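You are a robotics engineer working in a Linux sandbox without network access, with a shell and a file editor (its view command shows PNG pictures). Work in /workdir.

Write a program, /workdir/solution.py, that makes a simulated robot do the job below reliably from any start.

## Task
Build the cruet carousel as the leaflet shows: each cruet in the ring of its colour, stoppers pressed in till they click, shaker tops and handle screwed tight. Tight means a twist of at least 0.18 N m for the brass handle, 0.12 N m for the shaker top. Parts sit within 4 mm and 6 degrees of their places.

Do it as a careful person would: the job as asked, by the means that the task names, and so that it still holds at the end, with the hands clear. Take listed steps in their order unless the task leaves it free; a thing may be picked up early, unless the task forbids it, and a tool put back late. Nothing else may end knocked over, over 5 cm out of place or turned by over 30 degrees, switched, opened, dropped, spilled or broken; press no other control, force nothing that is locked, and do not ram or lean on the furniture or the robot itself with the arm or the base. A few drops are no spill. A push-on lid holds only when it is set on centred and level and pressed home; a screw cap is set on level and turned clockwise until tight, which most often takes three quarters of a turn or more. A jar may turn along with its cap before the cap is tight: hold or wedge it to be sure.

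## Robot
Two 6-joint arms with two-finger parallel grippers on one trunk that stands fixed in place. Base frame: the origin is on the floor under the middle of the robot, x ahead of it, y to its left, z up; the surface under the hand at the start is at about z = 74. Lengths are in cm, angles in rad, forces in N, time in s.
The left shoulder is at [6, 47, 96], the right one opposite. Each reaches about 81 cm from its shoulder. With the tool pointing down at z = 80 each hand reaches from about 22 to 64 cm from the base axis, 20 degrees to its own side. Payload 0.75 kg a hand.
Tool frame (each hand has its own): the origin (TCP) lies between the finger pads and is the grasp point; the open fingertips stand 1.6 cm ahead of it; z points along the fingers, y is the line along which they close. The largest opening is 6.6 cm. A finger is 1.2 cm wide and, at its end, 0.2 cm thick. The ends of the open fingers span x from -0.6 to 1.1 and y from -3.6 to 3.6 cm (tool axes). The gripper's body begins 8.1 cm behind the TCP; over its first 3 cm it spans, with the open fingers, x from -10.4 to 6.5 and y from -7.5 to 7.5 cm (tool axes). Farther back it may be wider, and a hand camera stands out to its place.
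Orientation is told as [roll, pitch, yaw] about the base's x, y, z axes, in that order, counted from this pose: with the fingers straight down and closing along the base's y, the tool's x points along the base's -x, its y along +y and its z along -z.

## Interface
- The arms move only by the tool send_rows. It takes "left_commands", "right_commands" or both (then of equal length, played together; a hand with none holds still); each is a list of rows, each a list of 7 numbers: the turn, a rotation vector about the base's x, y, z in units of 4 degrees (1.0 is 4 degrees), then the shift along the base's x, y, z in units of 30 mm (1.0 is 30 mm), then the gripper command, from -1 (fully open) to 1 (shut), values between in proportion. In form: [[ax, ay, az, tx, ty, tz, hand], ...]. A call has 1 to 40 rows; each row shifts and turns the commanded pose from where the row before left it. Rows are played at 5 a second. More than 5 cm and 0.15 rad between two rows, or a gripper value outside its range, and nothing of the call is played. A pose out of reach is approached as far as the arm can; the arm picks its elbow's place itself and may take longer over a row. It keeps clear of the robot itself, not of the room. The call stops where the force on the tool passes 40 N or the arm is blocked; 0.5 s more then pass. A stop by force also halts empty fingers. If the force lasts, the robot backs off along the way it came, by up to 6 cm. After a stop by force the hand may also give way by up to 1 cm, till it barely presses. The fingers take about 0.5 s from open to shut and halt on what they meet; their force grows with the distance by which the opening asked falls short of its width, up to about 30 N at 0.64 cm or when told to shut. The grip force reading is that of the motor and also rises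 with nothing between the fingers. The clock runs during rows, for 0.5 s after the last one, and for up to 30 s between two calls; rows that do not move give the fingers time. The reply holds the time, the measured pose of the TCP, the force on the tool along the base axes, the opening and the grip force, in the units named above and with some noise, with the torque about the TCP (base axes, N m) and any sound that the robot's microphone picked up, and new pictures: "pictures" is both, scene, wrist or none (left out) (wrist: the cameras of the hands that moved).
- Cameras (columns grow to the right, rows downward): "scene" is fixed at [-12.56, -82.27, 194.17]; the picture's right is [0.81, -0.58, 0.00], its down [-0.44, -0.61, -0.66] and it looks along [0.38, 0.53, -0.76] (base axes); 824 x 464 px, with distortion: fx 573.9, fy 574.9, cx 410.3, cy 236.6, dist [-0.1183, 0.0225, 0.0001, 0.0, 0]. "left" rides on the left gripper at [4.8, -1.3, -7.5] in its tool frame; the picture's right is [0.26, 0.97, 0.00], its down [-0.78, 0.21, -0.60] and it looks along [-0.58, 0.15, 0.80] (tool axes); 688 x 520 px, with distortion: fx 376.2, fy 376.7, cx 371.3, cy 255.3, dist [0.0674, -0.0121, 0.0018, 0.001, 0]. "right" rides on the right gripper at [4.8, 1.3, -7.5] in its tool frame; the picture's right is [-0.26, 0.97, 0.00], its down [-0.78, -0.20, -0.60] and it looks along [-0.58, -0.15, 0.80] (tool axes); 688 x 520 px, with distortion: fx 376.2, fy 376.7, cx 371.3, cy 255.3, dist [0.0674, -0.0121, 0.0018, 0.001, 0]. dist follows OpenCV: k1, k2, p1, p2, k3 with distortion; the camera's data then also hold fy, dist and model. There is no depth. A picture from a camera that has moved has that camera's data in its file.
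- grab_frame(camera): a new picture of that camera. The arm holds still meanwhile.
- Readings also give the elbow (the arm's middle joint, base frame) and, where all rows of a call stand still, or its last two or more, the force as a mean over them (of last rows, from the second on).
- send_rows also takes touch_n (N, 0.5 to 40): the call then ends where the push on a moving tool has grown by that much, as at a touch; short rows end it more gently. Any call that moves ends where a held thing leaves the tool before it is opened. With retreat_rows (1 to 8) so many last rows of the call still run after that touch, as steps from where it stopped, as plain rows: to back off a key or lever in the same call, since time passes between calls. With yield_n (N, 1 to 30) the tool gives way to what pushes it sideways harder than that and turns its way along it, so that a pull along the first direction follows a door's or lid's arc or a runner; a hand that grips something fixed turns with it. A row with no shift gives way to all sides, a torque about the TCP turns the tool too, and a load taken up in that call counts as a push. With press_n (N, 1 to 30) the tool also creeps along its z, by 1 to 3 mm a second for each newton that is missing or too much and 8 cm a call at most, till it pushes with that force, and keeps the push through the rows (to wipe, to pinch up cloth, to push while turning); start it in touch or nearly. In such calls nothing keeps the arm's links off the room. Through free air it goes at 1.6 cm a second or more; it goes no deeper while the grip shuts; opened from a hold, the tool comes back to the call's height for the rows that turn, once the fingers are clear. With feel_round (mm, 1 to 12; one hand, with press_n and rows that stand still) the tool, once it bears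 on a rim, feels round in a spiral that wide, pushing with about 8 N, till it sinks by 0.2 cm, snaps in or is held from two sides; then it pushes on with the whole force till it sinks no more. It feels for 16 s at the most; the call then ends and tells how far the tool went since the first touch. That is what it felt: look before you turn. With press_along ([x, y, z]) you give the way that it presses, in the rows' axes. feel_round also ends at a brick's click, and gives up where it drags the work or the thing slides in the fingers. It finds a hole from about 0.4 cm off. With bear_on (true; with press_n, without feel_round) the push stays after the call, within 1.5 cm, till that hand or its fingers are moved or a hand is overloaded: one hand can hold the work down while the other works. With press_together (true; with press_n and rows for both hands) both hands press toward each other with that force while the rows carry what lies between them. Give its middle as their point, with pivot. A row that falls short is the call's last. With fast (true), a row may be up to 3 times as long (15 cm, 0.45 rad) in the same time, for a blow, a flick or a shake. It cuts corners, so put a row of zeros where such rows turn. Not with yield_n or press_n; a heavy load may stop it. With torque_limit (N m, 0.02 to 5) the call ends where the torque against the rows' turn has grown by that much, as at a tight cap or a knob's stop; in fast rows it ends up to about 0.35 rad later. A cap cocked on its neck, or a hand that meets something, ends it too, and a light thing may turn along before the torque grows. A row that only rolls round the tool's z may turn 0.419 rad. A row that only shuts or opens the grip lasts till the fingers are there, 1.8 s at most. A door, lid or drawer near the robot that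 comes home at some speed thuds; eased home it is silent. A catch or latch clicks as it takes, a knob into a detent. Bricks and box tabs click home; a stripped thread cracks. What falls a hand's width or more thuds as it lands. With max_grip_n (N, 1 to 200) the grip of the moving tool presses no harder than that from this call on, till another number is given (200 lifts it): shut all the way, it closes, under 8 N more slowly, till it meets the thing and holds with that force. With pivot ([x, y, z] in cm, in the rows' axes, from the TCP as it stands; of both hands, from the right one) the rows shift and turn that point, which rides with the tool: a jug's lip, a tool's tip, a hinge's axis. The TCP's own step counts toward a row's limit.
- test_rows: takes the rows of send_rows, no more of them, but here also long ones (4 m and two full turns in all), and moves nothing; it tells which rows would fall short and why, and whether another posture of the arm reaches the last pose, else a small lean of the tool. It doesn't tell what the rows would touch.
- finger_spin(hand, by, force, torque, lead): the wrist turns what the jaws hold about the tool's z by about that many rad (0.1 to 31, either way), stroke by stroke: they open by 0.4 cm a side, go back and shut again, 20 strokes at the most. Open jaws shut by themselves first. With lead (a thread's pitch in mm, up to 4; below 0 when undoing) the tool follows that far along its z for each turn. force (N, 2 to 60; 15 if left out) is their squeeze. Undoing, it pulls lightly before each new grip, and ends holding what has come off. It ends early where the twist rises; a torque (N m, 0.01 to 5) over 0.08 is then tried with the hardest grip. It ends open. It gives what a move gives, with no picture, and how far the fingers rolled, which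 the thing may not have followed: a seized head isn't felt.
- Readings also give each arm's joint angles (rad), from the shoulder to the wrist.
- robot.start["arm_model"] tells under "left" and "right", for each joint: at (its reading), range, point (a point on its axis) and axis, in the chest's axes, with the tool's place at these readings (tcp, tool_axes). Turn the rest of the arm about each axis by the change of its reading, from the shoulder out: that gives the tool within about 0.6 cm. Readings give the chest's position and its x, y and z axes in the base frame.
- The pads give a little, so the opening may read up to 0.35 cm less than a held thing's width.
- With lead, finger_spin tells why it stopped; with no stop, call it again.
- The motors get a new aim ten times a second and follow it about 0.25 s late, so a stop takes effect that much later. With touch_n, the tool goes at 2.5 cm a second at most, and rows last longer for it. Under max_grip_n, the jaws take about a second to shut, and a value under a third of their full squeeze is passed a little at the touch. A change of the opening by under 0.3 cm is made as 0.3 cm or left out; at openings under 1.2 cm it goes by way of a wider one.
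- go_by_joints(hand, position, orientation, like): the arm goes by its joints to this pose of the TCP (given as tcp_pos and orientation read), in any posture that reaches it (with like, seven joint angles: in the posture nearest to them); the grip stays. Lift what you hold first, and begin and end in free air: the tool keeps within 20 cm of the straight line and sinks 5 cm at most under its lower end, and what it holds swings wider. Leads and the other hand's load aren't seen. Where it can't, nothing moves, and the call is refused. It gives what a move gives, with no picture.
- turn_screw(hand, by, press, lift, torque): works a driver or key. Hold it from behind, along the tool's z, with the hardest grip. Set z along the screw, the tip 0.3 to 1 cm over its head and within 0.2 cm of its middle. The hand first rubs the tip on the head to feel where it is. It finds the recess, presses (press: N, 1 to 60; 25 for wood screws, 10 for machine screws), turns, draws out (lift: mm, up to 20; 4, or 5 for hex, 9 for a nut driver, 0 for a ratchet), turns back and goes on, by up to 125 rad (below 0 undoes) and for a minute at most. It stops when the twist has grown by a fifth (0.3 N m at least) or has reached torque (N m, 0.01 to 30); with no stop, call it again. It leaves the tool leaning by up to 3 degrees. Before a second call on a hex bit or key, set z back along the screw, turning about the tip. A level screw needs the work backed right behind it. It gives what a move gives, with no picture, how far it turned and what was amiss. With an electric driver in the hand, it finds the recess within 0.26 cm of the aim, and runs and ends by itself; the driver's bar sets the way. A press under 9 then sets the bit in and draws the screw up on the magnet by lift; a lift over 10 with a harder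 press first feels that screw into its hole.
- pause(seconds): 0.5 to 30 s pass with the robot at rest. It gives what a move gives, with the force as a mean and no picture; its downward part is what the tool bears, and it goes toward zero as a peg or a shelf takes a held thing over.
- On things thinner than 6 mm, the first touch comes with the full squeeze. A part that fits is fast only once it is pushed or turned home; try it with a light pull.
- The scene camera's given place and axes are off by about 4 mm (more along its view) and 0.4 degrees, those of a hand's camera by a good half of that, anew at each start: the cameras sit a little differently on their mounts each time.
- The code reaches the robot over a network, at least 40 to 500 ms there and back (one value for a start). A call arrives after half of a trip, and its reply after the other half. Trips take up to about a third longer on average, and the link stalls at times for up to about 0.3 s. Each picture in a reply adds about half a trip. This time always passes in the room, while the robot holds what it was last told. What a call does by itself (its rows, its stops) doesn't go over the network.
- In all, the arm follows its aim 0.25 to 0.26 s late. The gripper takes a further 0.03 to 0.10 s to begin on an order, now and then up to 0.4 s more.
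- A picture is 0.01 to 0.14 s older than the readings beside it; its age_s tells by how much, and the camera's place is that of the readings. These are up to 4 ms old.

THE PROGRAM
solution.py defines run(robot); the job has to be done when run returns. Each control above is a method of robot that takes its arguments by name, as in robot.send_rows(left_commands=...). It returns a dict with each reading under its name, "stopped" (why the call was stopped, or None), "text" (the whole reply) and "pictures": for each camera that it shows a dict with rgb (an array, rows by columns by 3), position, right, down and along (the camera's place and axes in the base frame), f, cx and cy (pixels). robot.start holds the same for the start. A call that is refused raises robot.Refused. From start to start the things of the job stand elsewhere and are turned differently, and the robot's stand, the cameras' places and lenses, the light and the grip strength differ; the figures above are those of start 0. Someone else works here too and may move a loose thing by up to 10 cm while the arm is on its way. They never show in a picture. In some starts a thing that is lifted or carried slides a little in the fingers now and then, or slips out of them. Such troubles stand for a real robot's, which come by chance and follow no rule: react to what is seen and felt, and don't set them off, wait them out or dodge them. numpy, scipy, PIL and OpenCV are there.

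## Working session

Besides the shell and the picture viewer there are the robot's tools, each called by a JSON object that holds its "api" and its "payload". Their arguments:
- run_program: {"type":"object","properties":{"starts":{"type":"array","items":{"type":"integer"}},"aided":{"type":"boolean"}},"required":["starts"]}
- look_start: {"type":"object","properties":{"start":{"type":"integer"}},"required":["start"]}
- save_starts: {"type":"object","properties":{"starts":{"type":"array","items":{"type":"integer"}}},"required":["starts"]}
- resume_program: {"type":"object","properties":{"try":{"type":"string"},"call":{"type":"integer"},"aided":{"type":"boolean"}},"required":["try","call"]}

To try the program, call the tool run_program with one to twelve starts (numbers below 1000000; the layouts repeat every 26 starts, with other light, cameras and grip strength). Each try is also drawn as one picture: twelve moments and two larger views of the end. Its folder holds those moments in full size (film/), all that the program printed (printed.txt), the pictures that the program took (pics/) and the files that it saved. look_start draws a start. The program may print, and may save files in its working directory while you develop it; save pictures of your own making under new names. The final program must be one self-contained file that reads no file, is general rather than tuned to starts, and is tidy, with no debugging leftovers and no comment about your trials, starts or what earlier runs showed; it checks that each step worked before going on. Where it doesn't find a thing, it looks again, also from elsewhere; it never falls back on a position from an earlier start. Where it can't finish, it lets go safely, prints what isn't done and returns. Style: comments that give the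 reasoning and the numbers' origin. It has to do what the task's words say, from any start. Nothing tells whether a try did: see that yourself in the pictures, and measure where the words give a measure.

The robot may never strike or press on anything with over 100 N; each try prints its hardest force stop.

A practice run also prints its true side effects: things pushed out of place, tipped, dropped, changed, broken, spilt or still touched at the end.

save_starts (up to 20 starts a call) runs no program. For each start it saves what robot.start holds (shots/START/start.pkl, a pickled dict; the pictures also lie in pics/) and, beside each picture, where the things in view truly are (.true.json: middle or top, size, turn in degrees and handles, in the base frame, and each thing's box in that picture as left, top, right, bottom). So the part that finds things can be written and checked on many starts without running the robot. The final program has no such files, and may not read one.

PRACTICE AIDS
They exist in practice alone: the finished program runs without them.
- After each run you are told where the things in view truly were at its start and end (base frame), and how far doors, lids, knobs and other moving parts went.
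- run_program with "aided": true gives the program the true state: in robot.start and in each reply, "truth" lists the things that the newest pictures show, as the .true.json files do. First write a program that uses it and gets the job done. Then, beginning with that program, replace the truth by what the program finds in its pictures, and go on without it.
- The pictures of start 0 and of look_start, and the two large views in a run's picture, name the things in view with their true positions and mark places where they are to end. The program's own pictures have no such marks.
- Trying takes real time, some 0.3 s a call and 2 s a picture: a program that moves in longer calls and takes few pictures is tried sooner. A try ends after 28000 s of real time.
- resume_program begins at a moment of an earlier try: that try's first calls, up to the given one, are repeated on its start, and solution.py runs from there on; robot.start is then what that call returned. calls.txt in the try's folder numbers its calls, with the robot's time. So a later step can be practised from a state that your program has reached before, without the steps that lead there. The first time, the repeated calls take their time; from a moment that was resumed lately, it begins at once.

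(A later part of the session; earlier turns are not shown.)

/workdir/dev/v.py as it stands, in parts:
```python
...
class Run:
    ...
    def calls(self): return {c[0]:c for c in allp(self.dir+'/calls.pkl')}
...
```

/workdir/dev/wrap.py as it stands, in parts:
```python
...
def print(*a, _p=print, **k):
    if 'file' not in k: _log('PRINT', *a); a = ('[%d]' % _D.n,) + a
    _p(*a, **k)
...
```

```bash
cd /workdir; cat src/g_arm.py src/h_plan.py
```

```text
FULL_OPENING = 6.6
WRIST_REACH = 59.2  # shoulder to wrist; the arm is straight at 60.6, and steers badly just before
ELBOW_AT_REACH = 0.62  # the elbow's angle there


class Trouble(Exception):
    """A step did not go as planned."""


class Slipped(Trouble):
    """A part has left the hand."""


def row(twist, grip):
    """A row of send_rows: turns count in 4 degrees, shifts in 3 cm."""
    return [float(x) for x in np.r_[np.degrees(twist[3:]) / 4, twist[:3] / 3, grip]]


class Link:
    """The line to the robot; keeps the newest readings and notes when a click is heard."""

    def __init__(self, robot):
        self.robot = robot
        self.reply = dict(robot.start)
        self.clicked = False

    def call(self, name, **arguments):
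        try:
            answer = getattr(self.robot, name)(**arguments)
        except self.robot.Refused as refusal:
            raise Trouble("the robot refused: %s" % refusal) from refusal
        self.reply.update(answer)
        sounds = " ".join(line for line in answer["text"].splitlines() if line.startswith("heard"))
        self.clicked |= "snap" in sounds or "click" in sounds
        return answer

    def send(self, rows_by_arm, **options):
        """Plays rows, 40 at a call, for one hand or both; returns why they were stopped, or None."""
        length = max(len(rows) for rows in rows_by_arm.values())
        for first in range(0, length, 40):
            commands = {arm.side + "_commands": (rows + arm.still(length - len(rows)))[first:first + 40]
                        for arm, rows in rows_by_arm.items()}
            answer = self.call("send_rows", **commands, **options)
            if answer["stopped"] or "out of reach" in answer["text"]:
                for arm in rows_by_arm:  # after that the command is the measured pose
                    arm.slack, arm.strain = np.zeros(6), np.zeros(6)
                break
        return self.reply["stopped"]


class Arm:
    """Moves one hand to true poses, in spite of reading errors and joint friction."""

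    # A joint follows its command only once that leads by PLAY, and then pushes by STIFF (N m per rad)
    # for each further lead. Both are from comparing commands with readings.
    PLAY = np.radians([0.2, 0.65, 0.25, 0.2, 0.25, 0.3])
    STIFF = np.array([43.0, 265.0, 227.0, 10.4, 37.0, 10.4])
    RUN = np.radians([0.7, 1.6, 0.8, 1.0, 1.0, 1.5])  # a run well beyond the play

    def __init__(self, link, side):
        self.link, self.side = link, side
        self.sign = 1.0 if side == "left" else -1.0
        self.chain = Chain(link.reply, side)
        self.eye = np.array([4.8, -1.3 * self.sign, -7.5])  # its camera, in tool axes
        self.slack = np.zeros(6)  # how far each joint's command is thought to lead it
        self.strain = np.zeros(6)  # and how much farther, since something is in the hand's way
        self.aim = None
        self.grip = -1.0
        self.held, self.hold, self.width = None, None, 0.0  # the part in the hand, its pose in tool axes, its width

    def reading(self, name):
        return self.link.reply[self.side + "_" + name]

    @property
    def opening(self):
        return float(self.reading("grip_width"))

    def read_pose(self):
        return Pose(self.reading("tcp_pos"), Rotation.from_euler("xyz", self.reading("orientation")).as_matrix() @ TOOL_DOWN)

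    def joints(self):
        """Read joint angles, sharpened by the tool's pose, which is told more finely."""
        q = np.array(self.reading("joint angles"))[Chain.JOINTS]
        miss = self.chain.frames(q)[0].twist_to(self.read_pose())
        J = self.chain.jacobian(q) * np.array([1, 1, 1, 20, 20, 20])[:, None]
        return q + np.linalg.solve(J.T @ J + 0.5 * np.eye(6), J.T @ (miss * [1, 1, 1, 20, 20, 20]))

    def pose(self):
        return self.chain.correction(self.joints()) @ self.read_pose()

    def held_pose(self):
        return self.pose() @ self.hold

    def bearing(self, point):
        """The heading from the shoulder to a point."""
        return math.atan2(point[1] - self.chain.shoulder[1], point[0] - self.chain.shoulder[0])

    def distance(self, points):
        """The level distance from the shoulder."""
        return np.linalg.norm(points[..., :2] - self.chain.shoulder[:2], axis=-1)

    def reach_left(self, pose):
        """How much nearer than its limit the wrist is for this pose (cm)."""
        wrist = pose.p - pose.R[:, 2] * np.linalg.norm(self.chain.tool.p - self.chain.points[4])
        return WRIST_REACH - np.linalg.norm(wrist - self.chain.shoulder - self.chain.errors[12:15])

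    def within_reach(self, pose):
        """The pose, drawn in towards the shoulder as far as is needed."""
        while self.reach_left(pose) < 0 and self.distance(pose.p) > 20.0:
            pose = pose.shifted(-0.3 * heading(self.bearing(pose.p)))
        return pose

    def joints_for(self, pose):
        """The joint readings at which the hand truly has this pose; None if it can't."""
        q = self.chain.solve(self.chain.base().inverse() @ pose) if self.reach_left(pose) > -0.9 else None
        if q is None:
            return None
        q = q - self.chain.errors[:6]
        inside = (q > self.chain.limits[:, 0] + 0.04) & (q < self.chain.limits[:, 1] - 0.04)
        return q if inside.all() and q[4] > 0.12 else None

    def turns_through(self, poses):
        """Whether the hand can go through these poses without a joint meeting its limit."""
        path = [self.joints_for(pose) for pose in poses[::4] + poses[-1:]]
        return all(q is not None for q in path) and np.abs(np.diff(path, axis=0)).max() < 1.5

    def must_reach(self, pose):
        q = self.joints_for(pose)
        if q is None:
            raise Trouble("the %s hand can't reach %s" % (self.side, np.round(pose.p, 1)))
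        return q

    def way(self, start, goal, pace):
        """Joint angles a row apart from start to goal, with gentle ends and at most pace cm a row.

        The wrist's joints turn evenly, so they never pass a limit. The fingertips go straight but
        for a bend round the shoulder, so the way is in reach if both its ends are. Where the elbow
        would come near to straight, and might flip over, the wrist makes up for it.
        """
        a, b = self.chain.true_pose(start).p, self.chain.true_pose(goal).p
        centre, swing = self.chain.shoulder * [1, 1, 0], wrap(self.bearing(b) - self.bearing(a))
        rows = max(np.linalg.norm(b - a) / pace, np.linalg.norm(goal - start) / 0.13)
        ramp = min(2, int(rows / 2))
        steps = np.r_[np.arange(1, ramp + 1) / (ramp + 1), np.ones(max(1, math.ceil(rows - ramp)))]
        steps = np.r_[steps, steps[:ramp][::-1]]
        path, straightest = [], min(start[2], goal[2], ELBOW_AT_REACH) - 0.01
        for share in np.cumsum(steps) / steps.sum():
            point = centre + turn(UP * swing * share) @ ((1 - share) * (a - centre) + share * turn(-UP * swing) @ (b - centre))
            q = start + (goal - start) * share
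            for _ in range(3):
                free = [0, 1, 2] if q[2] > straightest else [0, 1, 4]
                J = self.chain.jacobian(q)[:3, free]
                q[free] += np.linalg.solve(J.T @ J + 10.0 * np.eye(3), J.T @ (point - self.chain.true_pose(q).p))
                q[2] = max(q[2], straightest)
            path.append(q)
        return path

    def path_through(self, goals, pace):
        """The way through several joint postures; it halts a row at each, as the arm would cut the corner."""
        path = [self.joints()]
        for goal in goals:
            path += self.way(path[-1], goal, pace) + [goal]
        return path[1:-1]

    def still(self, count):
        return [row(np.zeros(6), self.grip)] * count

    def rows_for(self, path):
        """Rows that take the joints along path, each joint's command leading it by its play."""
        q = self.joints()
        command = self.chain.frames(q + self.slack + self.strain)[0]
        rows, self.strain, self.aim = [], np.zeros(6), path[-1]
        for aim in path:
            # A joint that has hardly anything to do is left in its friction.
            urge = np.clip(np.abs(aim - q) / np.radians(0.12) - 0.25, 0, 1)
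            self.slack = self.slack + urge * (np.sign(aim - q) * self.PLAY - self.slack)
            q, target = aim, self.chain.frames(aim + self.slack)[0]
            twist = command.twist_to(target)
            pieces = math.ceil(max(np.linalg.norm(twist[:3]) / 4.9, np.linalg.norm(twist[3:]) / 0.147, 1e-9))
            rows += [row(twist / pieces, self.grip)] * pieces
            command = target
        return rows

    def play(self, rows, **options):
        """Sends rows and makes sure that what the hand held is still in it."""
        stopped = self.link.send({self: rows}, **options)
        if self.held and stopped:
            self.link.send({self: self.still(2)})  # gives empty fingers the time to shut
        if self.held and self.has_lost():
            raise Slipped("the %s slipped out of the hand" % self.held.kind)
        return stopped

    def has_lost(self):
        return self.opening < self.width - 0.7

    def follow(self, poses):
        """Goes to the first of some poses that lie close together, and on through the others, a row each."""
        path = [self.must_reach(pose) for pose in poses]
        stopped = self.play(self.rows_for(self.way(self.joints(), path[0], 0.5) + path[1:]))
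        if stopped:
            raise Trouble(stopped)

    def move(self, *goals, pace=4.0):
        """A move through free air."""
        stopped = self.play(self.rows_for(self.path_through([self.must_reach(goal) for goal in goals], pace)))
        if stopped or np.linalg.norm(self.pose().p - goals[-1].p) > 3.0:  # friction accounts for half of that
            raise Trouble(stopped or "the %s hand fell short of its goal" % self.side)

    def approach(self, goal, pace):
        """Comes to goal from 1.5 cm above, on a last run in which every joint slides one way.

        Joints that have no part in coming down still go by more than their play, so that they all
        stop the same distance behind their commands each time.
        """
        q = self.must_reach(goal)
        down = np.linalg.lstsq(self.chain.jacobian(q), np.r_[-1.5 * UP, 0, 0, 0], rcond=1e-4)[0]
        run = np.where(np.abs(down) > 0.0015, np.sign(down), 1.0) * np.maximum(np.abs(down), self.RUN)
        path = self.path_through([q - run], pace)
        stopped = self.play(self.rows_for(path + [q - run * share for share in (1.0, 0.65, 0.3, 0.0)]))
        if stopped:
            raise Trouble(stopped)

    def line_up(self, goal, tolerance):
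        """Approaches goal again and again, till friction leaves the held part or the fingertips close enough to it."""
        point = self.hold.p if self.held else UP * TIP_Z
        for count in range(2, 9):
            self.approach(goal, pace=1.5)
            if np.linalg.norm((self.pose().apply(point) - goal.apply(point))[:2]) < tolerance:
                break
            # Chance and a steady error both play in: aim off by a shrinking share of each miss.
            self.strain = (1 - 1 / count) * (self.aim - self.joints())

    def push(self, goal, pace=0.5, **options):
        """Moves to a goal that something may keep the hand from."""
        stopped = self.play(self.rows_for(self.way(self.joints(), self.must_reach(goal), pace)), **options)
        if not stopped:
            self.strain = self.aim - self.joints()
        return stopped

    def lower(self, goal, pace, **options):
        """Like push, but from free air: there only friction has kept the hand off its aim, so that is made up for."""
        self.strain = np.zeros(6)
        return self.push(goal, pace, **options)

    def bear(self, poses, force, **options):
        """Goes through poses, a row each, while pushing on what is there with force (N, base axes).

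        Simply aiming deeper would make the soft arm skid outward by half as much. Instead each
        joint's command leads by its own share of the load, so the push is straight.
        """
        path = [q + self.chain.jacobian(q)[:3].T @ force / 100 / self.STIFF for q in map(self.must_reach, poses)]
        before = self.joints() + self.strain
        ramp = [before + (path[0] - before) * share for share in (0.33, 0.67)]
        stopped = self.play(self.rows_for(ramp + path) + self.still(2), **options)
        if not stopped:
            self.strain = self.aim - self.joints()
        return stopped

    def relax(self):
        """Takes the command back to where the hand is, so that it does not jump on letting go."""
        q = self.joints()
        twist = self.chain.frames(q + self.slack + self.strain)[0].twist_to(self.chain.frames(q)[0])
        self.slack, self.strain = np.zeros(6), np.zeros(6)
        self.link.send({self: [row(twist / 3, self.grip)] * 3})

    def ask_opening(self, width):
        """Sets the opening that the next rows ask for."""
        self.grip = float(np.clip(1 - 2 * width / FULL_OPENING, -1, 1))

    def set_opening(self, width):
        self.ask_opening(width)
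        self.link.send({self: self.still(1)})

    def shut(self, force):
        self.grip = 1.0
        self.link.send({self: self.still(1)}, max_grip_n=force)
        self.width = self.opening

    def facing(self, target, distance, yaw, lean):
        """The pose at which the camera sees target from that distance, between the fingertips."""
        R = attitude(yaw, lean)
        return Pose(target - R @ (self.eye + distance * unit(np.array([0.0, 0.0, 2.5]) - self.eye)), R)

    def holding_at(self, point, R, axis=UP):
        """The pose nearest to the axes R at which the held part is at point, along axis."""
        own = R @ self.hold.R[:, 2]
        tip = np.cross(own, axis)
        R = turn(unit(tip) * math.atan2(np.linalg.norm(tip), own @ axis)) @ R
        return Pose(point - R @ self.hold.p, R)

    def look(self):
        picture = self.link.call("grab_frame", camera=self.side)["pictures"][self.side]
        return View(picture, self.chain, self.joints(), self.read_pose(), self.opening)


# Per kind: the width gripped, the lowest height on the part that a fingertip may come to, and the
# height at which it is best gripped (cm above its underside).
GRIPS = {
    "foot": (1.2, 2.0, 3.4),
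    "cage": (2.8, 1.15, 1.5),
    "ball": (2.0, 0.7, 1.0),
    "platter": (3.38, 1.3, 2.4),
    "collar": (2.8, 0.13, 0.5),
    "handle": (2.5, 4.2, 5.25),
    "pepper": (4.0, 2.0, 3.3),
    "salt": (4.0, 2.0, 3.3),
    "chilli": (4.0, 2.2, 3.5),
    "vinegar": (4.0, 2.4, 3.7),
    "soy": (4.0, 2.4, 3.7),
    "lid": (1.38, 1.45, 2.05),
    "stopper": (2.2, 1.1, 1.7),
    "top": (3.32, 0.3, 0.9),
}


def grip_pose(kind, lean, x=PAD_X):
    """The tool's pose in a part's own axes when it holds the part with this lean, at x across the pads."""
    _, lowest, best = GRIPS[kind]
    corner = 0.6 * abs(math.sin(lean))  # a leaning fingertip dips by half its width
    depth = float(np.clip((best - lowest - corner) / math.cos(lean), 0.2, TIP_Z))
    R = attitude(0.0, lean)
    return Pose(UP * (lowest + corner + depth * math.cos(lean)) - R @ [x, 0.0, TIP_Z - depth], R)


def side_grip(kind, lean):
    """Like grip_pose, for turning a part over: the fingertips keep 2 mm off the ground, whether it lies or stands."""
    width, _, best = GRIPS[kind]
    sine, cosine = abs(math.sin(lean)), math.cos(lean)
    height = best - 0.15
    below = height if cosine > 0 else KINDS[kind][0][0].height - height
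    depth = min(TIP_Z, (width / 2 - 0.2 - 0.6 * abs(cosine)) / sine, (below - 0.2 - 0.6 * sine) / max(abs(cosine), 0.01))
    R = attitude(0.0, lean)
    return Pose(UP * height - R @ [PAD_X, 0.0, TIP_Z - max(depth, 0.2)], R)


def gap(points, posts, above=1.0):
    """The least distance from points to posts (x, y, radius, top); height over a post counts above times."""
    low, high = points.min(axis=0), points.max(axis=0)
    grown = posts[:, 2:3] + 3.0
    posts = posts[((posts[:, :2] > low[:2] - grown) & (posts[:, :2] < high[:2] + grown)).all(axis=1)
                  & (posts[:, 3] > low[2] - 3.0)]
    if not len(posts):
        return 3.0
    points = points[points[:, 2] < posts[:, 3].max() + 3.0]
    beside = np.hypot(points[:, :1] - posts[:, 0], points[:, 1:2] - posts[:, 1]) - posts[:, 2]
    over = (points[:, 2:] - posts[:, 3]) * above
    return min(3.0, float(np.where((beside > 0) & (over > 0), np.hypot(beside, over), np.maximum(beside, over)).min()))


def hand_gap(pose, opening, posts, own=None):
    """How clear the hand is of the posts; of those of the part it grips, only its body has to be.

    Fingertips may come close above a surface: heights are well known, and a touch there does no harm.
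    """
    body = gap(pose.apply(BODY_POINTS), posts if own is None else np.r_[posts, own])
    return min(gap(pose.apply(finger_points(opening)), posts, above=6.0), body - 0.4)


def frames_at(point, axis=UP):
    """The axes that a part at point, along axis, can be given for gripping it, as it is round.

    For one that stands they differ in yaw. Round one that lies the fingers have to close level,
    which leaves two.
    """
    if abs(axis[2]) > 0.94:
        axis, ys = UP * np.sign(axis[2]), [heading(math.pi / 2 + k * math.pi / 12) for k in range(24)]
    else:
        ys = [sign * unit(np.cross(UP, axis)) for sign in (1.0, -1.0)]
    return [Pose(point, np.c_[np.cross(y, axis), y, axis]) for y in ys]


def frames_of(thing):
    return frames_at(thing.pose.p, thing.pose.R[:, 2])


def best_stance(arm, frames, grip, opening, posts, own, rise):
    """Among a part's frames the one in which the hand is best off: (merit, frame).

    The hand has to reach it, also rise higher up, and to keep clear on the way down.
    """
    best = (-math.inf, None)
    for frame in frames:
        pose = frame @ grip
        left = min(arm.reach_left(pose), arm.reach_left(pose.shifted(UP * rise)))
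        q = arm.joints_for(pose) if left > 0 else None
        if q is None:
            continue
        # Best are postures near the plain one, which leave the wrist room to turn either way.
        merit = 0.04 * min(left, 6.0) - 0.07 * abs(q[5]) - 0.1 * abs(q[3]) - max(0.0, 0.45 - q[4])
        if merit + 1.0 > best[0]:
            clear = min(hand_gap(pose.shifted(UP * up), opening, posts, own) for up in (0.0, 2.5))
            merit += min(clear, 0.5) + 0.5 * min(clear, 1.0) + 4.0 * min(clear - 0.25, 0.0)
            best = max(best, (merit, frame), key=lambda b: b[0])
    return best


class Plan:
    """How a part is to be moved: the arm, the grip, and the part's frames where it is taken and put."""

    def __init__(self, merit=-math.inf, arm=None, grip=None, take=None, put=None):
        self.merit, self.arm, self.grip, self.take, self.put = merit, arm, grip, take, put

    def sound(self):
        """Whether it is in reach and touches nothing; best_stance gives about 1 for an easy stance."""
        return self.merit > -0.6


def open_for(kind):
    """The opening on the way down to a part: 8 mm to spare on each side."""
    return min(GRIPS[kind][0] + 1.6, FULL_OPENING)


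RELEASE = 1.0  # the fingers open by this much to let go
```

```bash
cd /workdir; cat src/l_hands.py src/e_parts.py; cat dev/wrap.py dev/tops.py
```

```text
def slides(tool, part, reach, swing):
    """The twists by which a part can have slid between the pads: along them, and about the line between them."""
    spins = np.outer(np.arange(-round(swing / 0.08), round(swing / 0.08) + 1) * 0.08, tool.R[:, 1])
    shifts = shift_grid(tool.R[:, 0], tool.R[:, 2], reach, max(0.07, reach / 10))
    return np.concatenate([shifts + np.r_[np.cross(spin, part.pose.p - tool.p), spin] for spin in spins])


def swung(pose, centre, angle):
    """A pose turned about the upright line through centre."""
    R = turn(UP * angle)
    return Pose(centre - R @ centre, R) @ pose


class Hands:
    """Taking parts, and putting them down or into their seats."""

    def __init__(self, robot):
        self.bench = Bench(Link(robot))
        self.scout, self.carousel = Scout(self.bench), Carousel(self.bench)

    def over(self, arm, goal):
        """A pose for the empty hand well above another."""
        top = self.bench.clear_above(arm, goal)
        return arm.within_reach(top.shifted(UP * max(0.0, OVER_TRAYS - top.p[2])))

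    def sight(self, thing, views):
        """Finds a loose part close to where it was."""
        things = self.bench.things
        if thing.kind != "ball":
            scan([thing], shift_grid(X_AXIS, Y_AXIS, 0.6, 0.08), views, things)
        if len(thing.pieces) > 1:
            find_spin(thing, views)
        # The hand may shade a ball's glint; if it has gone, the fingers will tell.
        if fit([([thing], (0.25, 0.25, 0, 0, 0, 0.08))], views, things)[thing] < SEEN and thing.kind != "ball":
            self.scout.miss(thing)
            raise Trouble("the %s is not where it was" % thing.kind)

    def see_carousel(self, views):
        if not self.carousel.see(views):
            raise Trouble("the carousel is not where it was")

    def close_on(self, arm, kind, goal, force):
        """Lowers the open hand onto a part and grips it.

        It comes down in stages that each make up for the last one's miss: some parts offer only 7 mm to grip.
        """
        for pose in (arm.within_reach(self.bench.clear_above(arm, goal)), goal.shifted(UP * 0.5)):
            # The joints' friction can pass for a touch, but not three times over.
            if arm.pose().p[2] > pose.p[2] and all(arm.lower(pose, pace=1.5, touch_n=20) or arm.pose().p[2] > pose.p[2] + 1.0
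                                                   for _ in range(3)):
                raise Trouble("the hand met something on its way down to the %s" % kind)
        for _ in range(2):
            if arm.pose().p[2] > goal.p[2] + 0.15:
                arm.lower(goal, pace=0.3)
        arm.shut(force)
        if abs(arm.width - GRIPS[kind][0] + 0.15) > 0.4:  # the pads give by up to 3.5 mm
            raise Trouble("the fingers missed the %s" % kind)

    def pick(self, thing, plan):
        arm, bench, goal = plan.arm, self.bench, plan.take @ plan.grip
        # The camera looks ahead of the fingers, so a hand that leans outward has the part below its picture.
        blind = self.over(arm, goal).local(thing.middle())[0] > 2.5
        if blind:
            self.sight(thing, bench.view_of(thing.middle(), 23.0))
        bench.make_way(arm, thing.middle())
        arm.ask_opening(open_for(thing.kind))
        bench.travel(arm, self.over(arm, goal))
        if not blind:
            self.sight(thing, [arm.look()])
        frame = min(frames_of(thing), key=lambda f: np.linalg.norm(f.R - plan.take.R))
        try:
            self.close_on(arm, thing.kind, frame @ plan.grip, 20 if thing.kind == "ball" else 30)  # a ball can squirt out
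        except Trouble:
            self.scout.miss(thing)
            raise
        arm.held, arm.hold = thing, arm.pose().inverse() @ thing.pose
        arm.hold.p[1] -= arm.hold.apply(UP * GRIPS[thing.kind][2])[1]  # the fingers have centred it
        bench.rise(arm)

    def let_go(self, arm):
        """Opens the fingers to where they have most room, lest one of them drags the part along, and lifts the hand."""
        arm.relax()
        pose = arm.pose()
        if arm.held:
            arm.held.pose, arm.held = arm.held_pose(), None
        if arm.grip == 1.0:
            posts = self.bench.posts()
            posts = posts[posts[:, 3] > pose.apply(UP * TIP_Z)[2] + 0.3]
            widths = np.minimum(arm.opening + RELEASE * np.array([1.0, 1.4, 1.9, 2.4]), FULL_OPENING)
            arm.set_opening(max(widths, key=lambda width: gap(pose.apply(finger_points(width)), posts)))
        self.bench.rise(arm)

    def look(self, arm, host=None):
        """Measures how the part lies in the hand and, in the same pictures, where its host is.

        Tells whether the part shows in the hand about as it was taken.
        """
        views, things, part = self.bench.views(arm), self.bench.things, arm.held
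        loose = [([part], (0.1, 0.1, 0.1, 0.03, 0.03, 0.03))]
        if host:
            self.see_carousel(views)
            loose.append((self.carousel.parts(), (0.05, 0.05, 0.03, 0.003, 0.003, 0.01)))
            if host.kind in CRUETS:  # it has 1.3 mm of play in its ring
                scan([host], shift_grid(X_AXIS, Y_AXIS, 0.22, 0.05), views, things)
                loose.append(([host], (0.08, 0.08, 0.03, 0.005, 0.005, 0)))
        tool, trials = views[0].tool, []
        # If it shows poorly, it may have slid in the fingers; but a wide search also finds more by chance.
        for reach, swing, chance in ((0.4, 0.0, 0.0), (1.2, 0.5, 0.04)):
            part.pose = tool @ arm.hold
            if part.kind != "ball":
                scan([part], slides(tool, part, reach, swing), views, things)
            share = fit(loose, views, things, (4, 3, 2, 2), True)[part]
            trials.append((share - chance, tool.inverse() @ part.pose))
            if share > LIKELY:
                break
        share, hold = max(trials, key=lambda trial: trial[0])
        if share > SEEN:
            arm.hold = hold
        return share > SEEN or part.kind == "ball"

    def passes(self, arm, seat, R, catch, aside):
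        """Pushes the part 5 mm past a height at which it could catch; tells whether it went."""
        arm.push(arm.holding_at(seat.place(catch - 0.5) + aside, R), pace=0.5)
        x, y, z = arm.held_pose().p - seat.place()
        return z < catch - 0.17 and math.hypot(x, y) < 0.5

    def insert(self, arm, seat, R):
        """Brings the held part into its seat, with the hand's axes near R."""
        bench, entry = self.bench, seat.catches[0]
        near = arm.holding_at(seat.place(entry + 2.5), R)
        bench.watch(arm, seat.place(entry), [near.shifted(-UP * 2.0), near.shifted(UP * 4.0)])
        top = arm.within_reach(bench.clear_above(arm, near))
        bench.travel(arm, top)
        if top.p[2] > near.p[2] + 0.6:  # the way down passes close by other parts
            self.look(arm, seat.host)
        for attempt in range(7):
            arm.approach(arm.holding_at(seat.place(entry + 1.0), R), pace=1.5)
            if not self.look(arm, seat.host):
                raise Trouble("the %s does not lie in the hand as it should" % arm.held.kind)
            # After two failures the pictures may be off by a millimetre: try all round.
            aside = heading(2.4 * attempt) * (0.12 if attempt > 1 else 0.0)
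            arm.line_up(arm.holding_at(seat.place(entry + 0.35) + aside, R), seat.tolerance)
            if all(self.passes(arm, seat, R, catch, aside) for catch in seat.catches):
                arm.push(arm.holding_at(seat.place(seat.lowest) + aside, R), pace=0.6)
                return
        raise Trouble("the %s does not go in" % arm.held.kind)

    def mount(self, thing, seat, plan):
        """Takes a part to its seat, and makes sure that it stays there."""
        arm = plan.arm
        self.pick(thing, plan)
        self.bench.link.clicked = False
        self.insert(arm, seat, (plan.put @ plan.grip).R)
        self.let_go(arm)
        if not self.carousel.takes(self.bench.views(arm), thing, seat):
            self.scout.miss(thing)
            raise Trouble("the %s does not show in its seat" % thing.kind)

    def free_spots(self, thing, arms):
        """The roomiest places on the trays for a part, preferring those near it and in easy reach of one of the arms."""
        bench = self.bench
        grid = np.array([(x, y, 0.0) for x in np.arange(-14, 15.0) for y in np.arange(-13, 14.0)])
        spots = np.concatenate([tray.pose.apply(grid) for tray in bench.trays])
        spots[:, 2] = TRAY
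        posts = bench.posts(thing)
        posts = posts[posts[:, 3] > TRAY + 0.2]
        room = (np.linalg.norm(spots[:, None, :2] - posts[:, :2], axis=2) - posts[:, 2]).min(axis=1) - thing.size
        far = np.min([arm.distance(spots) for arm in arms], axis=0)
        merit = np.minimum(room, 4.0) - 0.04 * thing.away(spots) - 0.1 * np.abs(far - 46.0) - 100.0 * (room < 0.3)
        best = []
        while len(best) < 3 and (not best or merit.max() > -50.0):
            best.append(spots[merit.argmax()])
            merit[np.linalg.norm(spots - best[-1], axis=1) < 4.0] = -math.inf
        return best

    def put_down(self, arm, frame, R):
        """Sets the held part down in a frame, with the hand's axes near R."""
        bench, thing, axis = self.bench, arm.held, frame.R[:, 2]
        bench.make_way(arm, frame.p)
        bench.observer = None
        bench.travel(arm, arm.within_reach(bench.clear_above(arm, arm.holding_at(frame.p, R, axis), 2.0)))
        known = self.look(arm)
        arm.approach(arm.holding_at(frame.p + UP * 0.6, R, axis), pace=1.2)
        arm.push(arm.holding_at(frame.p - UP * 0.2, R, axis), pace=0.3)
        self.let_go(arm)
        thing.pose = Pose([*thing.pose.p[:2], frame.p[2]], frame.R)
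        if not known:  # a search will tell which way up it is
            self.scout.miss(thing)

    def put_back(self, arm):
        """Returns the held part to a tray, the way up that it is."""
        thing = arm.held
        self.bench.rise(arm)
        thing.pose = arm.held_pose()
        rest = min(rests(thing.kind), key=lambda r: abs(r.tilt() - thing.pose.tilt()))
        frames = [resting(thing.kind, rest, spot, k * math.pi / 12) for spot in self.free_spots(thing, [arm]) for k in range(24)]
        x, y, _ = thing.pose.R[:, 2]
        grip = Pose(thing.pose.p, turn(UP * math.atan2(y, x)) @ rest.R).inverse() @ arm.pose()
        _, frame = best_stance(arm, frames, grip, arm.opening + RELEASE, self.bench.posts(), None, 3.0)
        if frame is None:
            raise Trouble("there is no place for the %s" % thing.kind)
        self.put_down(arm, frame, (frame @ grip).R)

    def set_up(self, thing, make_room=True):
        """Moves a part one step nearer to standing upright in a roomy place.

        One that is upside down, or lies where the hand can't raise it, is first laid down crosswise to
        the arm: there the wrist can lean either way. If it is hemmed in, a neighbour is moved instead.
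        """
        bench, spots, now = self.bench, self.free_spots(thing, self.bench.arms), thing.pose
        stood = [frame for spot in spots for frame in frames_at(spot)]
        plan = Plan() if thing.inverted() else bench.plan(thing, stood, 3.0)
        for spot, yaw in itertools.product(spots, (1.8, -1.8, 1.2, -1.2, 2.4, -2.4)):
            if plan.sound() or thing.upright():
                break
            bearing = min(bench.arms, key=lambda arm: arm.distance(spot)).bearing(spot)
            laid = thing.pose = resting(thing.kind, rests(thing.kind)[1], spot, bearing + yaw)
            raisable, thing.pose = bench.plan(thing, stood, 3.0).sound(), now
            if raisable:
                plan = bench.plan(thing, frames_at(laid.p, laid.R[:, 2]), 3.0)
        if not plan.sound():
            others = [t for t in bench.things if t.upright() and t is not thing and t not in self.carousel.parts()]
            others = [t for t in others if t.away(thing.middle()) < t.radius + 10.0]  # as far as the hand's body reaches
            if not (others and make_room):
                raise Trouble("there is no clear grip for the %s" % thing.kind)
            return self.set_up(max(others, key=lambda t: t.height - t.away(thing.middle())), False)
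        self.pick(thing, plan)
        self.put_down(plan.arm, plan.put, (plan.put @ plan.grip).R)


TABLE = 74.0  # from the robot's description
TRAY = 74.5  # the trays' floors are 5 mm thick
POCKET_CIRCLE, RING_CIRCLE = 4.6, 6.8


def _one(*args, **kwargs):
    return [(Shape(*args, **kwargs), np.zeros(3))]


def _around(shape, radius, count):
    return [(shape, radius * heading(2 * math.pi * k / count)) for k in range(count)]


# The kit's parts (cm), measured by fitting these sections to close views from several sides.
_SHAKER = _one([(0, 0), (1.82, 0), (2.0, 0.25), (2.0, 4.23), (1.4, 4.66), (1.4, 6.0), (1.03, 6.0), (1.03, 4.6),
                (0, 4.6)], rims=[1, 3, 4, 5, 6])
_BOTTLE = _one([(0, 0), (1.8, 0), (2.0, 0.27), (1.98, 4.88), (1.08, 6.27), (1.08, 7.62), (0.65, 7.62), (0.65, 6.2),
                (0, 6.2)], rims=[1, 4, 5, 6])
KINDS = {
    "foot": _one([(0, 0), (8.5, 0), (8.5, 1.0), (8.02, 1.55), (5.32, 1.55), (3.89, 1.55), (0.6, 1.55), (0.6, 6.7),
                  (0.5, 6.88), (0.4, 6.88), (0.4, 9.0), (0.28, 9.15), (0, 9.15)], rims=[1, 2, 3, 4, 5, 6, 8, 11]),
    "cage": _one([(0.65, 0), (6.1, 0), (6.1, 1.0), (1.4, 1.0), (1.4, 1.87), (0.65, 1.87)])
    + _around(Shape([(1.06, 0), (1.2, 0), (1.2, 1.0), (1.06, 1.0)], rims=[3], limbs=False, solid=False),
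              POCKET_CIRCLE, 6),
    "ball": [(Sphere(1.0), np.zeros(3))],
    "platter": _one([(0.65, 0), (9.8, 0), (9.8, 0.87), (9.65, 1.0), (1.69, 1.0), (1.69, 3.22), (0.68, 3.22)],
                    rims=[1, 2, 4, 5, 6])
    + _around(Shape([(0, 1.0), (2.42, 1.0), (2.42, 1.8), (2.32, 1.8), (2.13, 1.58), (2.13, 1.03), (0, 1.03)],
                    rims=[1, 2, 4, 5]), RING_CIRCLE, 5),
    "collar": _one([(0.45, 0), (1.4, 0), (1.4, 0.8), (0.52, 0.8)]),
    "handle": _one([(0, 0), (1.26, 0), (1.26, 1.59), (0.55, 2.09), (0.55, 4.3), (1.27, 4.61), (1.27, 5.81),
                    (0.78, 6.33), (0, 6.33)]),
    "pepper": _SHAKER,
    "salt": _SHAKER,
    "chilli": _one([(0, 0), (1.85, 0), (2.0, 0.22), (2.0, 4.8), (1.64, 4.8), (1.64, 0.8), (0, 0.8)], rims=[1, 3, 4]),
    "vinegar": _BOTTLE,
    "soy": _BOTTLE,
    "lid": _one([(0, 0), (1.5, 0), (1.5, 0.68), (2.0, 0.68), (2.0, 0.98), (0.69, 1.42), (0.69, 2.58), (0.5, 2.8),
                 (0, 2.8)]),
    "stopper": _one([(0, 0), (0.5, 0), (0.63, 0.15), (0.63, 0.9), (1.1, 0.9), (1.1, 2.2), (0.8, 2.58), (0, 2.58)],
                    rims=[1, 4, 6]),
    "top": _one([(1.43, 0), (1.66, 0), (1.66, 1.56), (0, 1.56), (0, 1.38), (1.43, 1.38)]),
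}

COUNTS = {**dict.fromkeys(KINDS, 1), "ball": 6, "stopper": 2, "top": 2}
CRUETS = ("soy", "vinegar", "chilli", "salt", "pepper")

# Colours as shares of white. A cruet's is the mean of its own and that of its ring, which is lit from above.
COLOURS = {"soy": (0.15, 0.15, 0.14), "vinegar": (0.5, 0.16, 0.13), "chilli": (0.24, 0.41, 0.3),
           "salt": (0.68, 0.68, 0.66), "pepper": (0.17, 0.25, 0.4), "lid": (0.3, 0.5, 0.36),
           "handle": (0.4, 0.27, 0.06), "collar": (0.55, 0.42, 0.11), "stopper": (0.72, 0.7, 0.66),
           "top": (0.55, 0.55, 0.53), "ball": (0.42, 0.38, 0.32)}


def colour_gap(colours, kind):
    """How unlike a kind the median of some colours is: by hue, and less by brightness, which shade changes."""
    r, g, b = np.log((np.median(colours, axis=0) + 0.03) / (np.array(COLOURS[kind]) + 0.03))
    return math.hypot(r - g, b - g, 0.5 * g)


# ---------------------------------------------------------------- development wrapper
import pickle as _pk, time as _tm, os as _os, glob as _gl, sys as _sy, traceback as _tb, resource as _rs
np.set_printoptions(precision=2, suppress=True, linewidth=220)
class _Late(BaseException): pass
class _D: troubles = 0; until = 1e18; n = 0; link = None; depth = 0; pending = None; f = None; job = None; last = ''
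def _log(*a):
    if _D.f is None: _D.f = open('log.txt', 'w')
    print('%4d %6.1f %s' % (_D.n, _D.link.reply['t'] if _D.link else 0, ' ' * _D.depth) + ' '.join(str(x) for x in a), file=_D.f, flush=True)
def _sh(x):
    if isinstance(x, Arm): return x.side[0].upper()
    if isinstance(x, Thing): return '%s%s' % (x.kind, x.pose.p) + ('' if x.pose.tilt() < .03 else '/%.0fdeg' % math.degrees(x.pose.tilt()))
    if isinstance(x, Pose): return '%s/%.2f' % (x.p, math.acos(np.clip(-x.R[2, 2], -1, 1)))
    if isinstance(x, Seat): return 'seat%s' % x.place()
    if isinstance(x, Plan): return 'plan(%.2f %s %s)' % (x.merit, x.arm and x.arm.side[0], x.grip and '%.2f' % math.acos(np.clip(-x.grip.R[2, 2], -1, 1)))
    if isinstance(x, Stroke): return 'stroke(%.2f %s %s %.2f %s)' % (x.merit, x.arm and x.arm.side[0], x.thing and x.thing.kind, x.angle, x.start and _sh(x.start))
    if isinstance(x, (float, np.floating)): return '%.2f' % x
    if isinstance(x, np.ndarray): return str(x) if x.ndim == 1 else '.'
    if isinstance(x, (list, tuple)): return '[%s]' % ' '.join(map(_sh, x)) if len(x) < 4 else '[%d]' % len(x)
    if isinstance(x, (View, Chart)): return 'v'
    return str(x)
def _trace(cls, names, after=None):
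    for name in names.split():
        if not hasattr(cls, name): continue
        def make(fn, name):
            def wrapped(self, *a, **k):
                _log('>' + name, *map(_sh, ((self,) if isinstance(self, Arm) else ()) + a)); _D.depth += 1; c = _tm.process_time()
                try: r = fn(self, *a, **k)
                finally: _D.depth -= 1
                c = _tm.process_time() - c
                if r is not None or c > 5: _log('<' + name, _sh(r), 'cpu %.0f' % c if c > 2 else '')
                return r
            return wrapped
        setattr(cls, name, make(getattr(cls, name), name))
def _after(cls, names, fn):
    for name in names.split():
        def make(old, name):
            def wrapped(self, *a, **k):
                r = old(self, *a, **k); s = fn(self, r, *a, **k)
                if s: _log('.' + name, s)
                return r
            return wrapped
        if hasattr(cls, name): setattr(cls, name, make(getattr(cls, name), name))
def _miss(arm, goal):
    pt = arm.hold.p if arm.held else np.zeros(3)
    return '%s miss %s F %s' % (_sh(arm), np.round(10 * (arm.pose().apply(pt) - goal.apply(pt)), 1), np.array(arm.reading('wrist_force')))
_after(Arm, 'approach push', lambda s, r, g, *a, **k: _miss(s, g) + ' z %.2f' % g.p[2])
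_after(Arm, 'bear', lambda s, r, p, f, **k: _miss(s, p[-1]) + ' n %d f %.0f w %.2f tw %.3f' % (len(p), np.linalg.norm(f), s.opening, np.dot(s.reading('ft_torque'), s.read_pose().R[:, 2]) / s.read_pose().R[2, 2]))
_after(Arm, 'shut', lambda s, r, *a: 'w %.2f grip %.1f' % (s.opening, s.reading('finger_force')))
_after(Hands, 'look', lambda s, r, arm, *a: '%s hold %s tilt %.1f w %.2f' % (r, arm.hold.p, math.degrees(arm.held_pose().tilt()), arm.opening))
_after(Carousel, 'measure', lambda s, r, v, t, seat: '%s %s off %s tilt %.1f' % (t.kind, r, np.round(10 * (t.pose.p - seat.place()), 1), math.degrees(t.pose.tilt())))
_after(Scout, 'take_stock', lambda s, r: ' '.join(_sh(t) for t in s.bench.things))
_after(Bench, 'watch', lambda s, r, *a: s.observer and _sh(s.observer) + _sh(s.observer.pose()) or 'none')
_after(Carousel, 'read_rings', lambda s, r, *a: str(s.rings))
_trace(Scout, 'take_stock spot miss')
_after(Wrench, 'turn', lambda s, r, *a: 'turned %.2f stiff %.2f loose %s' % (s.seat.turned, s.stiff, s.seat.loose))
_trace(Bench, 'park')
_trace(Hands, 'pick let_go insert mount put_down put_back set_up')
_trace(Turner, 'hover_over drag spin_stroke bring_round screw_stroke screw press')
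_trace(Job, 'review overview free_hand')
_look0, _fit0, _call0 = Arm.look, fit, Link.call
def _look(self):
    v = _look0(self); v.n, v.side = _D.n, self.side
    with open('views.pkl', 'ab') as f:
        _pk.dump(dict(n=v.n, side=v.side, q=v.q, tool=(v.read_tool.p, v.read_tool.R), opening=v.opening, read=(v.read.p, v.read.R), focal=v.focal, centre=v.centre, dist=v.dist), f)
    return v
Arm.look = _look
def fit(loose, views, others=(), *a, **k):
    before = [g[0].pose.p.copy() for g, _ in loose]
    r = _fit0(loose, views, others, *a, **k)
    if len(views) <= 4:
        _log('  fit', ' '.join('%s %.2f' % (t.kind[:4], x) for t, x in r.items()), *[np.round(10 * (g[0].pose.p - b), 1) for (g, _), b in zip(loose, before)])
        _D.pending = dict(views=[(v.n, v.side, [(p.p, p.R) for p, _ in v.other_hands]) for v in views], arms={x.side: (x.chain.errors.copy(), x.chain.white) for x in _D.job.bench.arms},
                          things=[(t.kind, t.pose.p.copy(), t.pose.R.copy(), t in r) for t in dict.fromkeys([*r, *others])])
    return r
def _call(self, name, **k):
    _D.link = self
    if _D.pending:
        with open('fits.pkl', 'ab') as f: _pk.dump(_D.pending, f)
        _D.pending = None
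    if _tm.time() > _D.until: _D.until += 1e9; raise _Late()
    _D.n += 1
    r = _call0(self, name, **k)
    odd = [l for l in r['text'].splitlines() if l.startswith('heard')] + ([r['stopped']] if r['stopped'] else [])
    if odd: _log('!!', *odd)
    with open('calls.pkl', 'ab') as f: _pk.dump((_D.n, name, k, {a: b for a, b in r.items() if a != 'pictures'}), f)
    return r
Link.call = _call
def print(*a, _p=print, **k):
    if 'file' not in k: _log('PRINT', *a); a = ('[%d]' % _D.n,) + a
    _p(*a, **k)
class _P(_pk.Pickler):
    def persistent_id(self, o):
        if isinstance(o, type) and globals().get(o.__name__) is o: return ('class', o.__name__)
        if o is _D.link.robot: return ('robot', 0)
        for k, v in KINDS.items():
            if o is v: return ('kind', k)
class _U(_pk.Unpickler):
    def persistent_load(self, i):
        return globals()[i[1]] if i[0] == 'class' else _D.robot if i[0] == 'robot' else KINDS[i[1]]
_run0 = run
def run(robot):
    _D.robot = robot
    first = 0
    if robot.start['t'] > 0:
        key = np.r_[robot.start['left_tcp_pos'], robot.start['right_tcp_pos'], robot.start['t'] / 10]
        def far(f): return np.linalg.norm(np.array(_os.path.basename(f)[:-4].split('_')[3:], float) - key)
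        f = min(sorted(_gl.glob('/workdir/runs/*/st/s_*.pkl'), reverse=True), key=far)
        first, _D.n, job = _U(open(f, 'rb')).load(); job.bench.link.reply.update(robot.start)
        print('resumed', f[14:34], 'gap %.2f' % far(f))
    else:
        job = Job(robot)
    _D.job, _D.link = job, job.bench.link
    _os.makedirs('st', exist_ok=True)
    cfg = eval(open('/workdir/dev/cfg').read()); start = int(_os.getcwd().split('start')[-1])
    _D.until = _tm.time() + 60 * cfg.get('minutes', 70); _D.k = first; mode = cfg.get(start, '')
    if mode.startswith('push'): THREADS['top'] = THREADS['top']._replace(pushes=tuple(map(float, mode.split()[1:])))
    advance = Job.advance
    def stepped(self):
        R = _D.link.reply; R.pop('pictures', None)
        key = np.r_[R['left_tcp_pos'], R['right_tcp_pos'], R['t'] / 10]
        with open('st/s_%d_%d_%s.pkl' % (_D.k, _D.n, '_'.join('%.2f' % x for x in key)), 'wb') as f: _P(f).dump((_D.k, _D.n, job))
        what = self.steps_left()[0][0] if self.checked else 'check'
        _log('== STEP', _D.k, what, 'cpu %.0f' % _tm.process_time(), 'MB', _rs.getrusage(0).ru_maxrss // 1024, 'min %.1f' % ((_tm.time() - t0) / 60)); _D.k += 1
        if what == cfg.get('stop') or _D.troubles > cfg.get('troubles', 7): raise _Late()
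        try:
            if not (mode and _experiment(self, mode, what)): advance(self)
        except Trouble: _D.troubles += 1; raise
        except Exception:
            _D.troubles += 3
            _log(_tb.format_exc()); raise Trouble('CRASH ' + _tb.format_exc()[-300:])
    Job.advance = stepped; t0 = _tm.time(); Job.__new__ = lambda *a: job; Job.__init__ = lambda *a: None
    try: _run0(robot)
    except _Late: print('wrapper stop')
    _log('== END cpu %.0f' % _tm.process_time(), 'MB', _rs.getrusage(0).ru_maxrss // 1024, 'min %.1f' % ((_tm.time() - t0) / 60))
def _lay(job, thing, flip):
    for yaws in (np.arange(12) * math.pi / 6,):
        spots = job.free_spots(thing, job.bench.arms)
        if flip: frames = [f for s in spots for f in frames_at(s + UP * thing.height, -UP)]
        else: frames = [f for s in spots[:2] for y in yaws for p in [resting(thing.kind, rests(thing.kind)[1], s, y)] for f in frames_at(p.p, p.R[:, 2])]
        plan = job.bench.plan(thing, frames, 3.0); _log('lay', _sh(plan))
        if plan.sound():
            job.pick(thing, plan); job.put_down(plan.arm, plan.put, (plan.put @ plan.grip).R); return True
def _experiment(job, mode, what):
    if mode == 'presslid' and what == 'mount a stopper' and not hasattr(job, 'did'):
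        job.did = 1; lid = [t for t in job.carousel.seats if t.kind == 'lid'][0]
        try: job.press(lid); print('LID CLICKED')
        except Trouble as e: print('LID:', e)
        return True
    if mode.startswith('topple') and what == 'place the foot':
        for word in mode.split()[1:]:
            kind = word.rstrip('!'); _log('== TOPPLE', word)
            for stage in range(7):
                try:
                    for arm in job.bench.arms:
                        if stage: job.free_hand(arm)
                    job.scout.find(job.missing([kind]))
                    thing = min(job.unmounted(kind), key=lambda t: t.pose.R[2, 2])
                    if stage == 0:
                        if thing.upright(): _lay(job, thing, False)
                        if word[-1] == '!': _lay(job, thing, True)
                        job.scout.miss(thing)
                    elif thing.upright(): print('UP', word, stage); break
                    else: job.set_up(thing)
                except (Trouble, ValueError) as e: print('topple', word, stage, repr(e))
        raise _Late()
# per turning call on a top: hand angle, shaker's true turn, net angle, fingertip height over the seat plane, twist
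from v import *
import re
for name in sys.argv[1:]:
  for d in sorted(glob.glob(f'/workdir/runs/{name}*')):
    R=Run(os.path.basename(d))
    if not R.fits: continue
    C=R.calls(); L=open(d+'/log.txt').read().splitlines(); R.use(R.fits[-1]); kind=None
    def pose(n,side):
        r=C[n][3]; q=np.array(r[side+'_joint angles'])[Chain.JOINTS]
        return R.C[side].correction(q)@Pose(r[side+'_tcp_pos'],Rotation.from_euler('xyz',r[side+'_orientation']).as_matrix()@TOOL_DOWN)
    def shaker(n,p):
        T=[t for t in C[n][3].get('truth') or [] if 'shaker' in t['name']]
        return min(T,key=lambda t:np.hypot(*(np.array(t['centre'][:2])-p[:2]))) if T else dict(name='?',yaw=0)
    nets={}
    for l in L:
        m=re.search(r'>screw (\w+)\[(.*?)\]',l)
        if m: kind=m.group(1)
        if kind!='top': continue
        n=int(l.split()[0]) if l.split() and l.split()[0].isdigit() else 0
        if '.shut' in l: last=first=n; out=[]
        m=re.search(r'\.bear (\w) .* f (\d+) w (\S+) tw (\S+)',l)
        if m:
            side={'L':'left','R':'right'}[m.group(1)]; a,b=pose(last,side),pose(n,side); f=m.group(2)
            dh=(math.degrees(math.atan2(a.R[1,1],a.R[0,1])-math.atan2(b.R[1,1],b.R[0,1]))+20)%360-20
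            s0,s1=shaker(last,a.p),shaker(n,a.p); ds=(s0['yaw']-s1['yaw']+60)%360-60; k=s1['name'][:4]
            nets[k]=nets.get(k,0)+dh-ds; last=n
            out.append('%.0f/%.0f z%.1f t%d'%(nets[k],ds,10*(b.apply(UP*TIP_Z)[2]-83.26),100*float(m.group(4))))
        if '.turn' in l and out:
            print(d[14:],n,k,'f'+f,'z%.1f |'%(10*(pose(first,side).apply(UP*TIP_Z)[2]-83.26)),', '.join(out),'DONE' if 'loose False' in l else '')
            if 'loose False' in l: kind=None
```

```bash
cd /workdir/dev; export PYTHONPATH=.:$PYTHONPATH; ls ../runs | grep 028; python - <<'E'
from v import *
R=Run('028_start13'); C=R.calls()
ns=sorted(C)
for n in ns[-60::20]:
    print(n,C[n][1],[ (t['name'],np.round(t['centre'],2).tolist(),t.get('yaw')) for t in C[n][3].get('truth') or []])
print(C[ns[-20]][3]['truth'][:3])
E
tail -40 ../runs/028_start13/printed.txt; ls ../runs/028_start13
```

```text
028_start10
028_start13
028_start14
028_start15
028_start16
028_start17
028_start21
028_start22
028_start23
028_start25
983 send_rows [('carousel foot', [31.9, 0.3, 78.6], -67.0), ('ball cage', [31.9, 0.3, 76.5], 140.0), ('steel ball', [28.4, 3.2, 76.6], -110.0), ('steel ball', [32.7, 4.8, 76.6], -134.0), ('steel ball', [27.5, -1.2, 76.6], -36.0), ('steel ball', [36.2, 1.9, 76.6], 20.0), ('steel ball', [31.0, -4.2, 76.6], 93.0), ('steel ball', [35.4, -2.6, 76.6], -114.0), ('bamboo platter', [31.9, 0.2, 79.3], -89.0), ('brass collar', [31.9, 0.3, 81.3], 79.0), ('soy bottle', [38.8, 0.3, 82.6], -146.0), ('vinegar bottle', [33.8, 6.6, 82.6], -163.0), ('chilli pot', [26.4, 4.0, 81.0], -66.0), ('chilli pot lid', [26.3, 4.0, 84.1], -151.0), ('salt shaker', [26.4, -4.1, 81.5], 175.0), ('pepper shaker', [34.1, -6.2, 81.6], 173.0)]
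1003 send_rows [('carousel foot', [31.9, 0.2, 78.6], -67.0), ('ball cage', [31.9, 0.3, 76.5], 139.0), ('steel ball', [28.4, 3.2, 76.6], -110.0), ('steel ball', [32.7, 4.8, 76.6], -134.0), ('steel ball', [27.5, -1.2, 76.6], -38.0), ('steel ball', [36.2, 1.9, 76.6], 20.0), ('steel ball', [31.0, -4.3, 76.6], 93.0), ('steel ball', [35.4, -2.6, 76.6], -114.0), ('bamboo platter', [31.9, 0.2, 79.2], -89.0), ('brass collar', [31.9, 0.2, 81.3], 79.0), ('soy bottle', [38.8, 0.3, 82.4], -146.0), ('vinegar bottle', [33.8, 6.6, 82.4], -163.0), ('chilli pot', [26.4, 4.0, 81.0], -66.0), ('chilli pot lid', [26.3, 4.0, 84.1], -151.0), ('salt shaker', [26.4, -4.1, 81.6], 94.0), ('pepper shaker', [34.1, -6.2, 81.6], 173.0)]
1023 send_rows [('carousel foot', [31.9, 0.2, 78.6], -67.0), ('ball cage', [31.9, 0.3, 76.5], 139.0), ('steel ball', [28.4, 3.3, 76.6], -109.0), ('steel ball', [32.7, 4.8, 76.6], -132.0), ('steel ball', [27.5, -1.1, 76.6], -34.0), ('steel ball', [36.2, 1.8, 76.6], 20.0), ('steel ball', [30.9, -4.2, 76.6], 89.0), ('steel ball', [35.3, -2.8, 76.6], -114.0), ('bamboo platter', [31.9, 0.2, 79.3], -91.0), ('brass collar', [31.9, 0.2, 81.3], 79.0), ('soy bottle', [38.7, -0.1, 82.6], -148.0), ('vinegar bottle', [34.0, 6.4, 82.6], -166.0), ('chilli pot', [26.5, 4.2, 81.0], -68.0), ('chilli pot lid', [26.4, 4.2, 84.1], -154.0), ('salt shaker', [26.4, -3.8, 81.5], -28.0), ('pepper shaker', [33.8, -6.3, 81.6], 170.0)]
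[{'name': 'carousel foot', 'centre': [31.9, 0.2, 78.6], 'size': [17.0, 17.0, 9.2], 'yaw': -67.0, 'tilt': 0, 'foot_top_z': [74.0, 83.1]}, {'name': 'ball cage', 'centre': [31.9, 0.3, 76.5], 'size': [12.2, 12.0, 1.9], 'yaw': 139.0, 'tilt': 0, 'foot_top_z': [75.6, 77.5]}, {'name': 'steel ball', 'centre': [28.4, 3.3, 76.6], 'size': [2.0, 2.0, 2.0], 'yaw': -109.0, 'tilt': 132, 'foot_top_z': [75.1, 78.1]}]
[553] Looking again, since the vinegar slipped out of the hand.
[916] Looking again, since the top does not get tight.
[1042] The carousel is built.
calls.pkl
calls.txt
film
film.png
fits.pkl
log.txt
pics
printed.txt
solution.py
st
views.pkl
```

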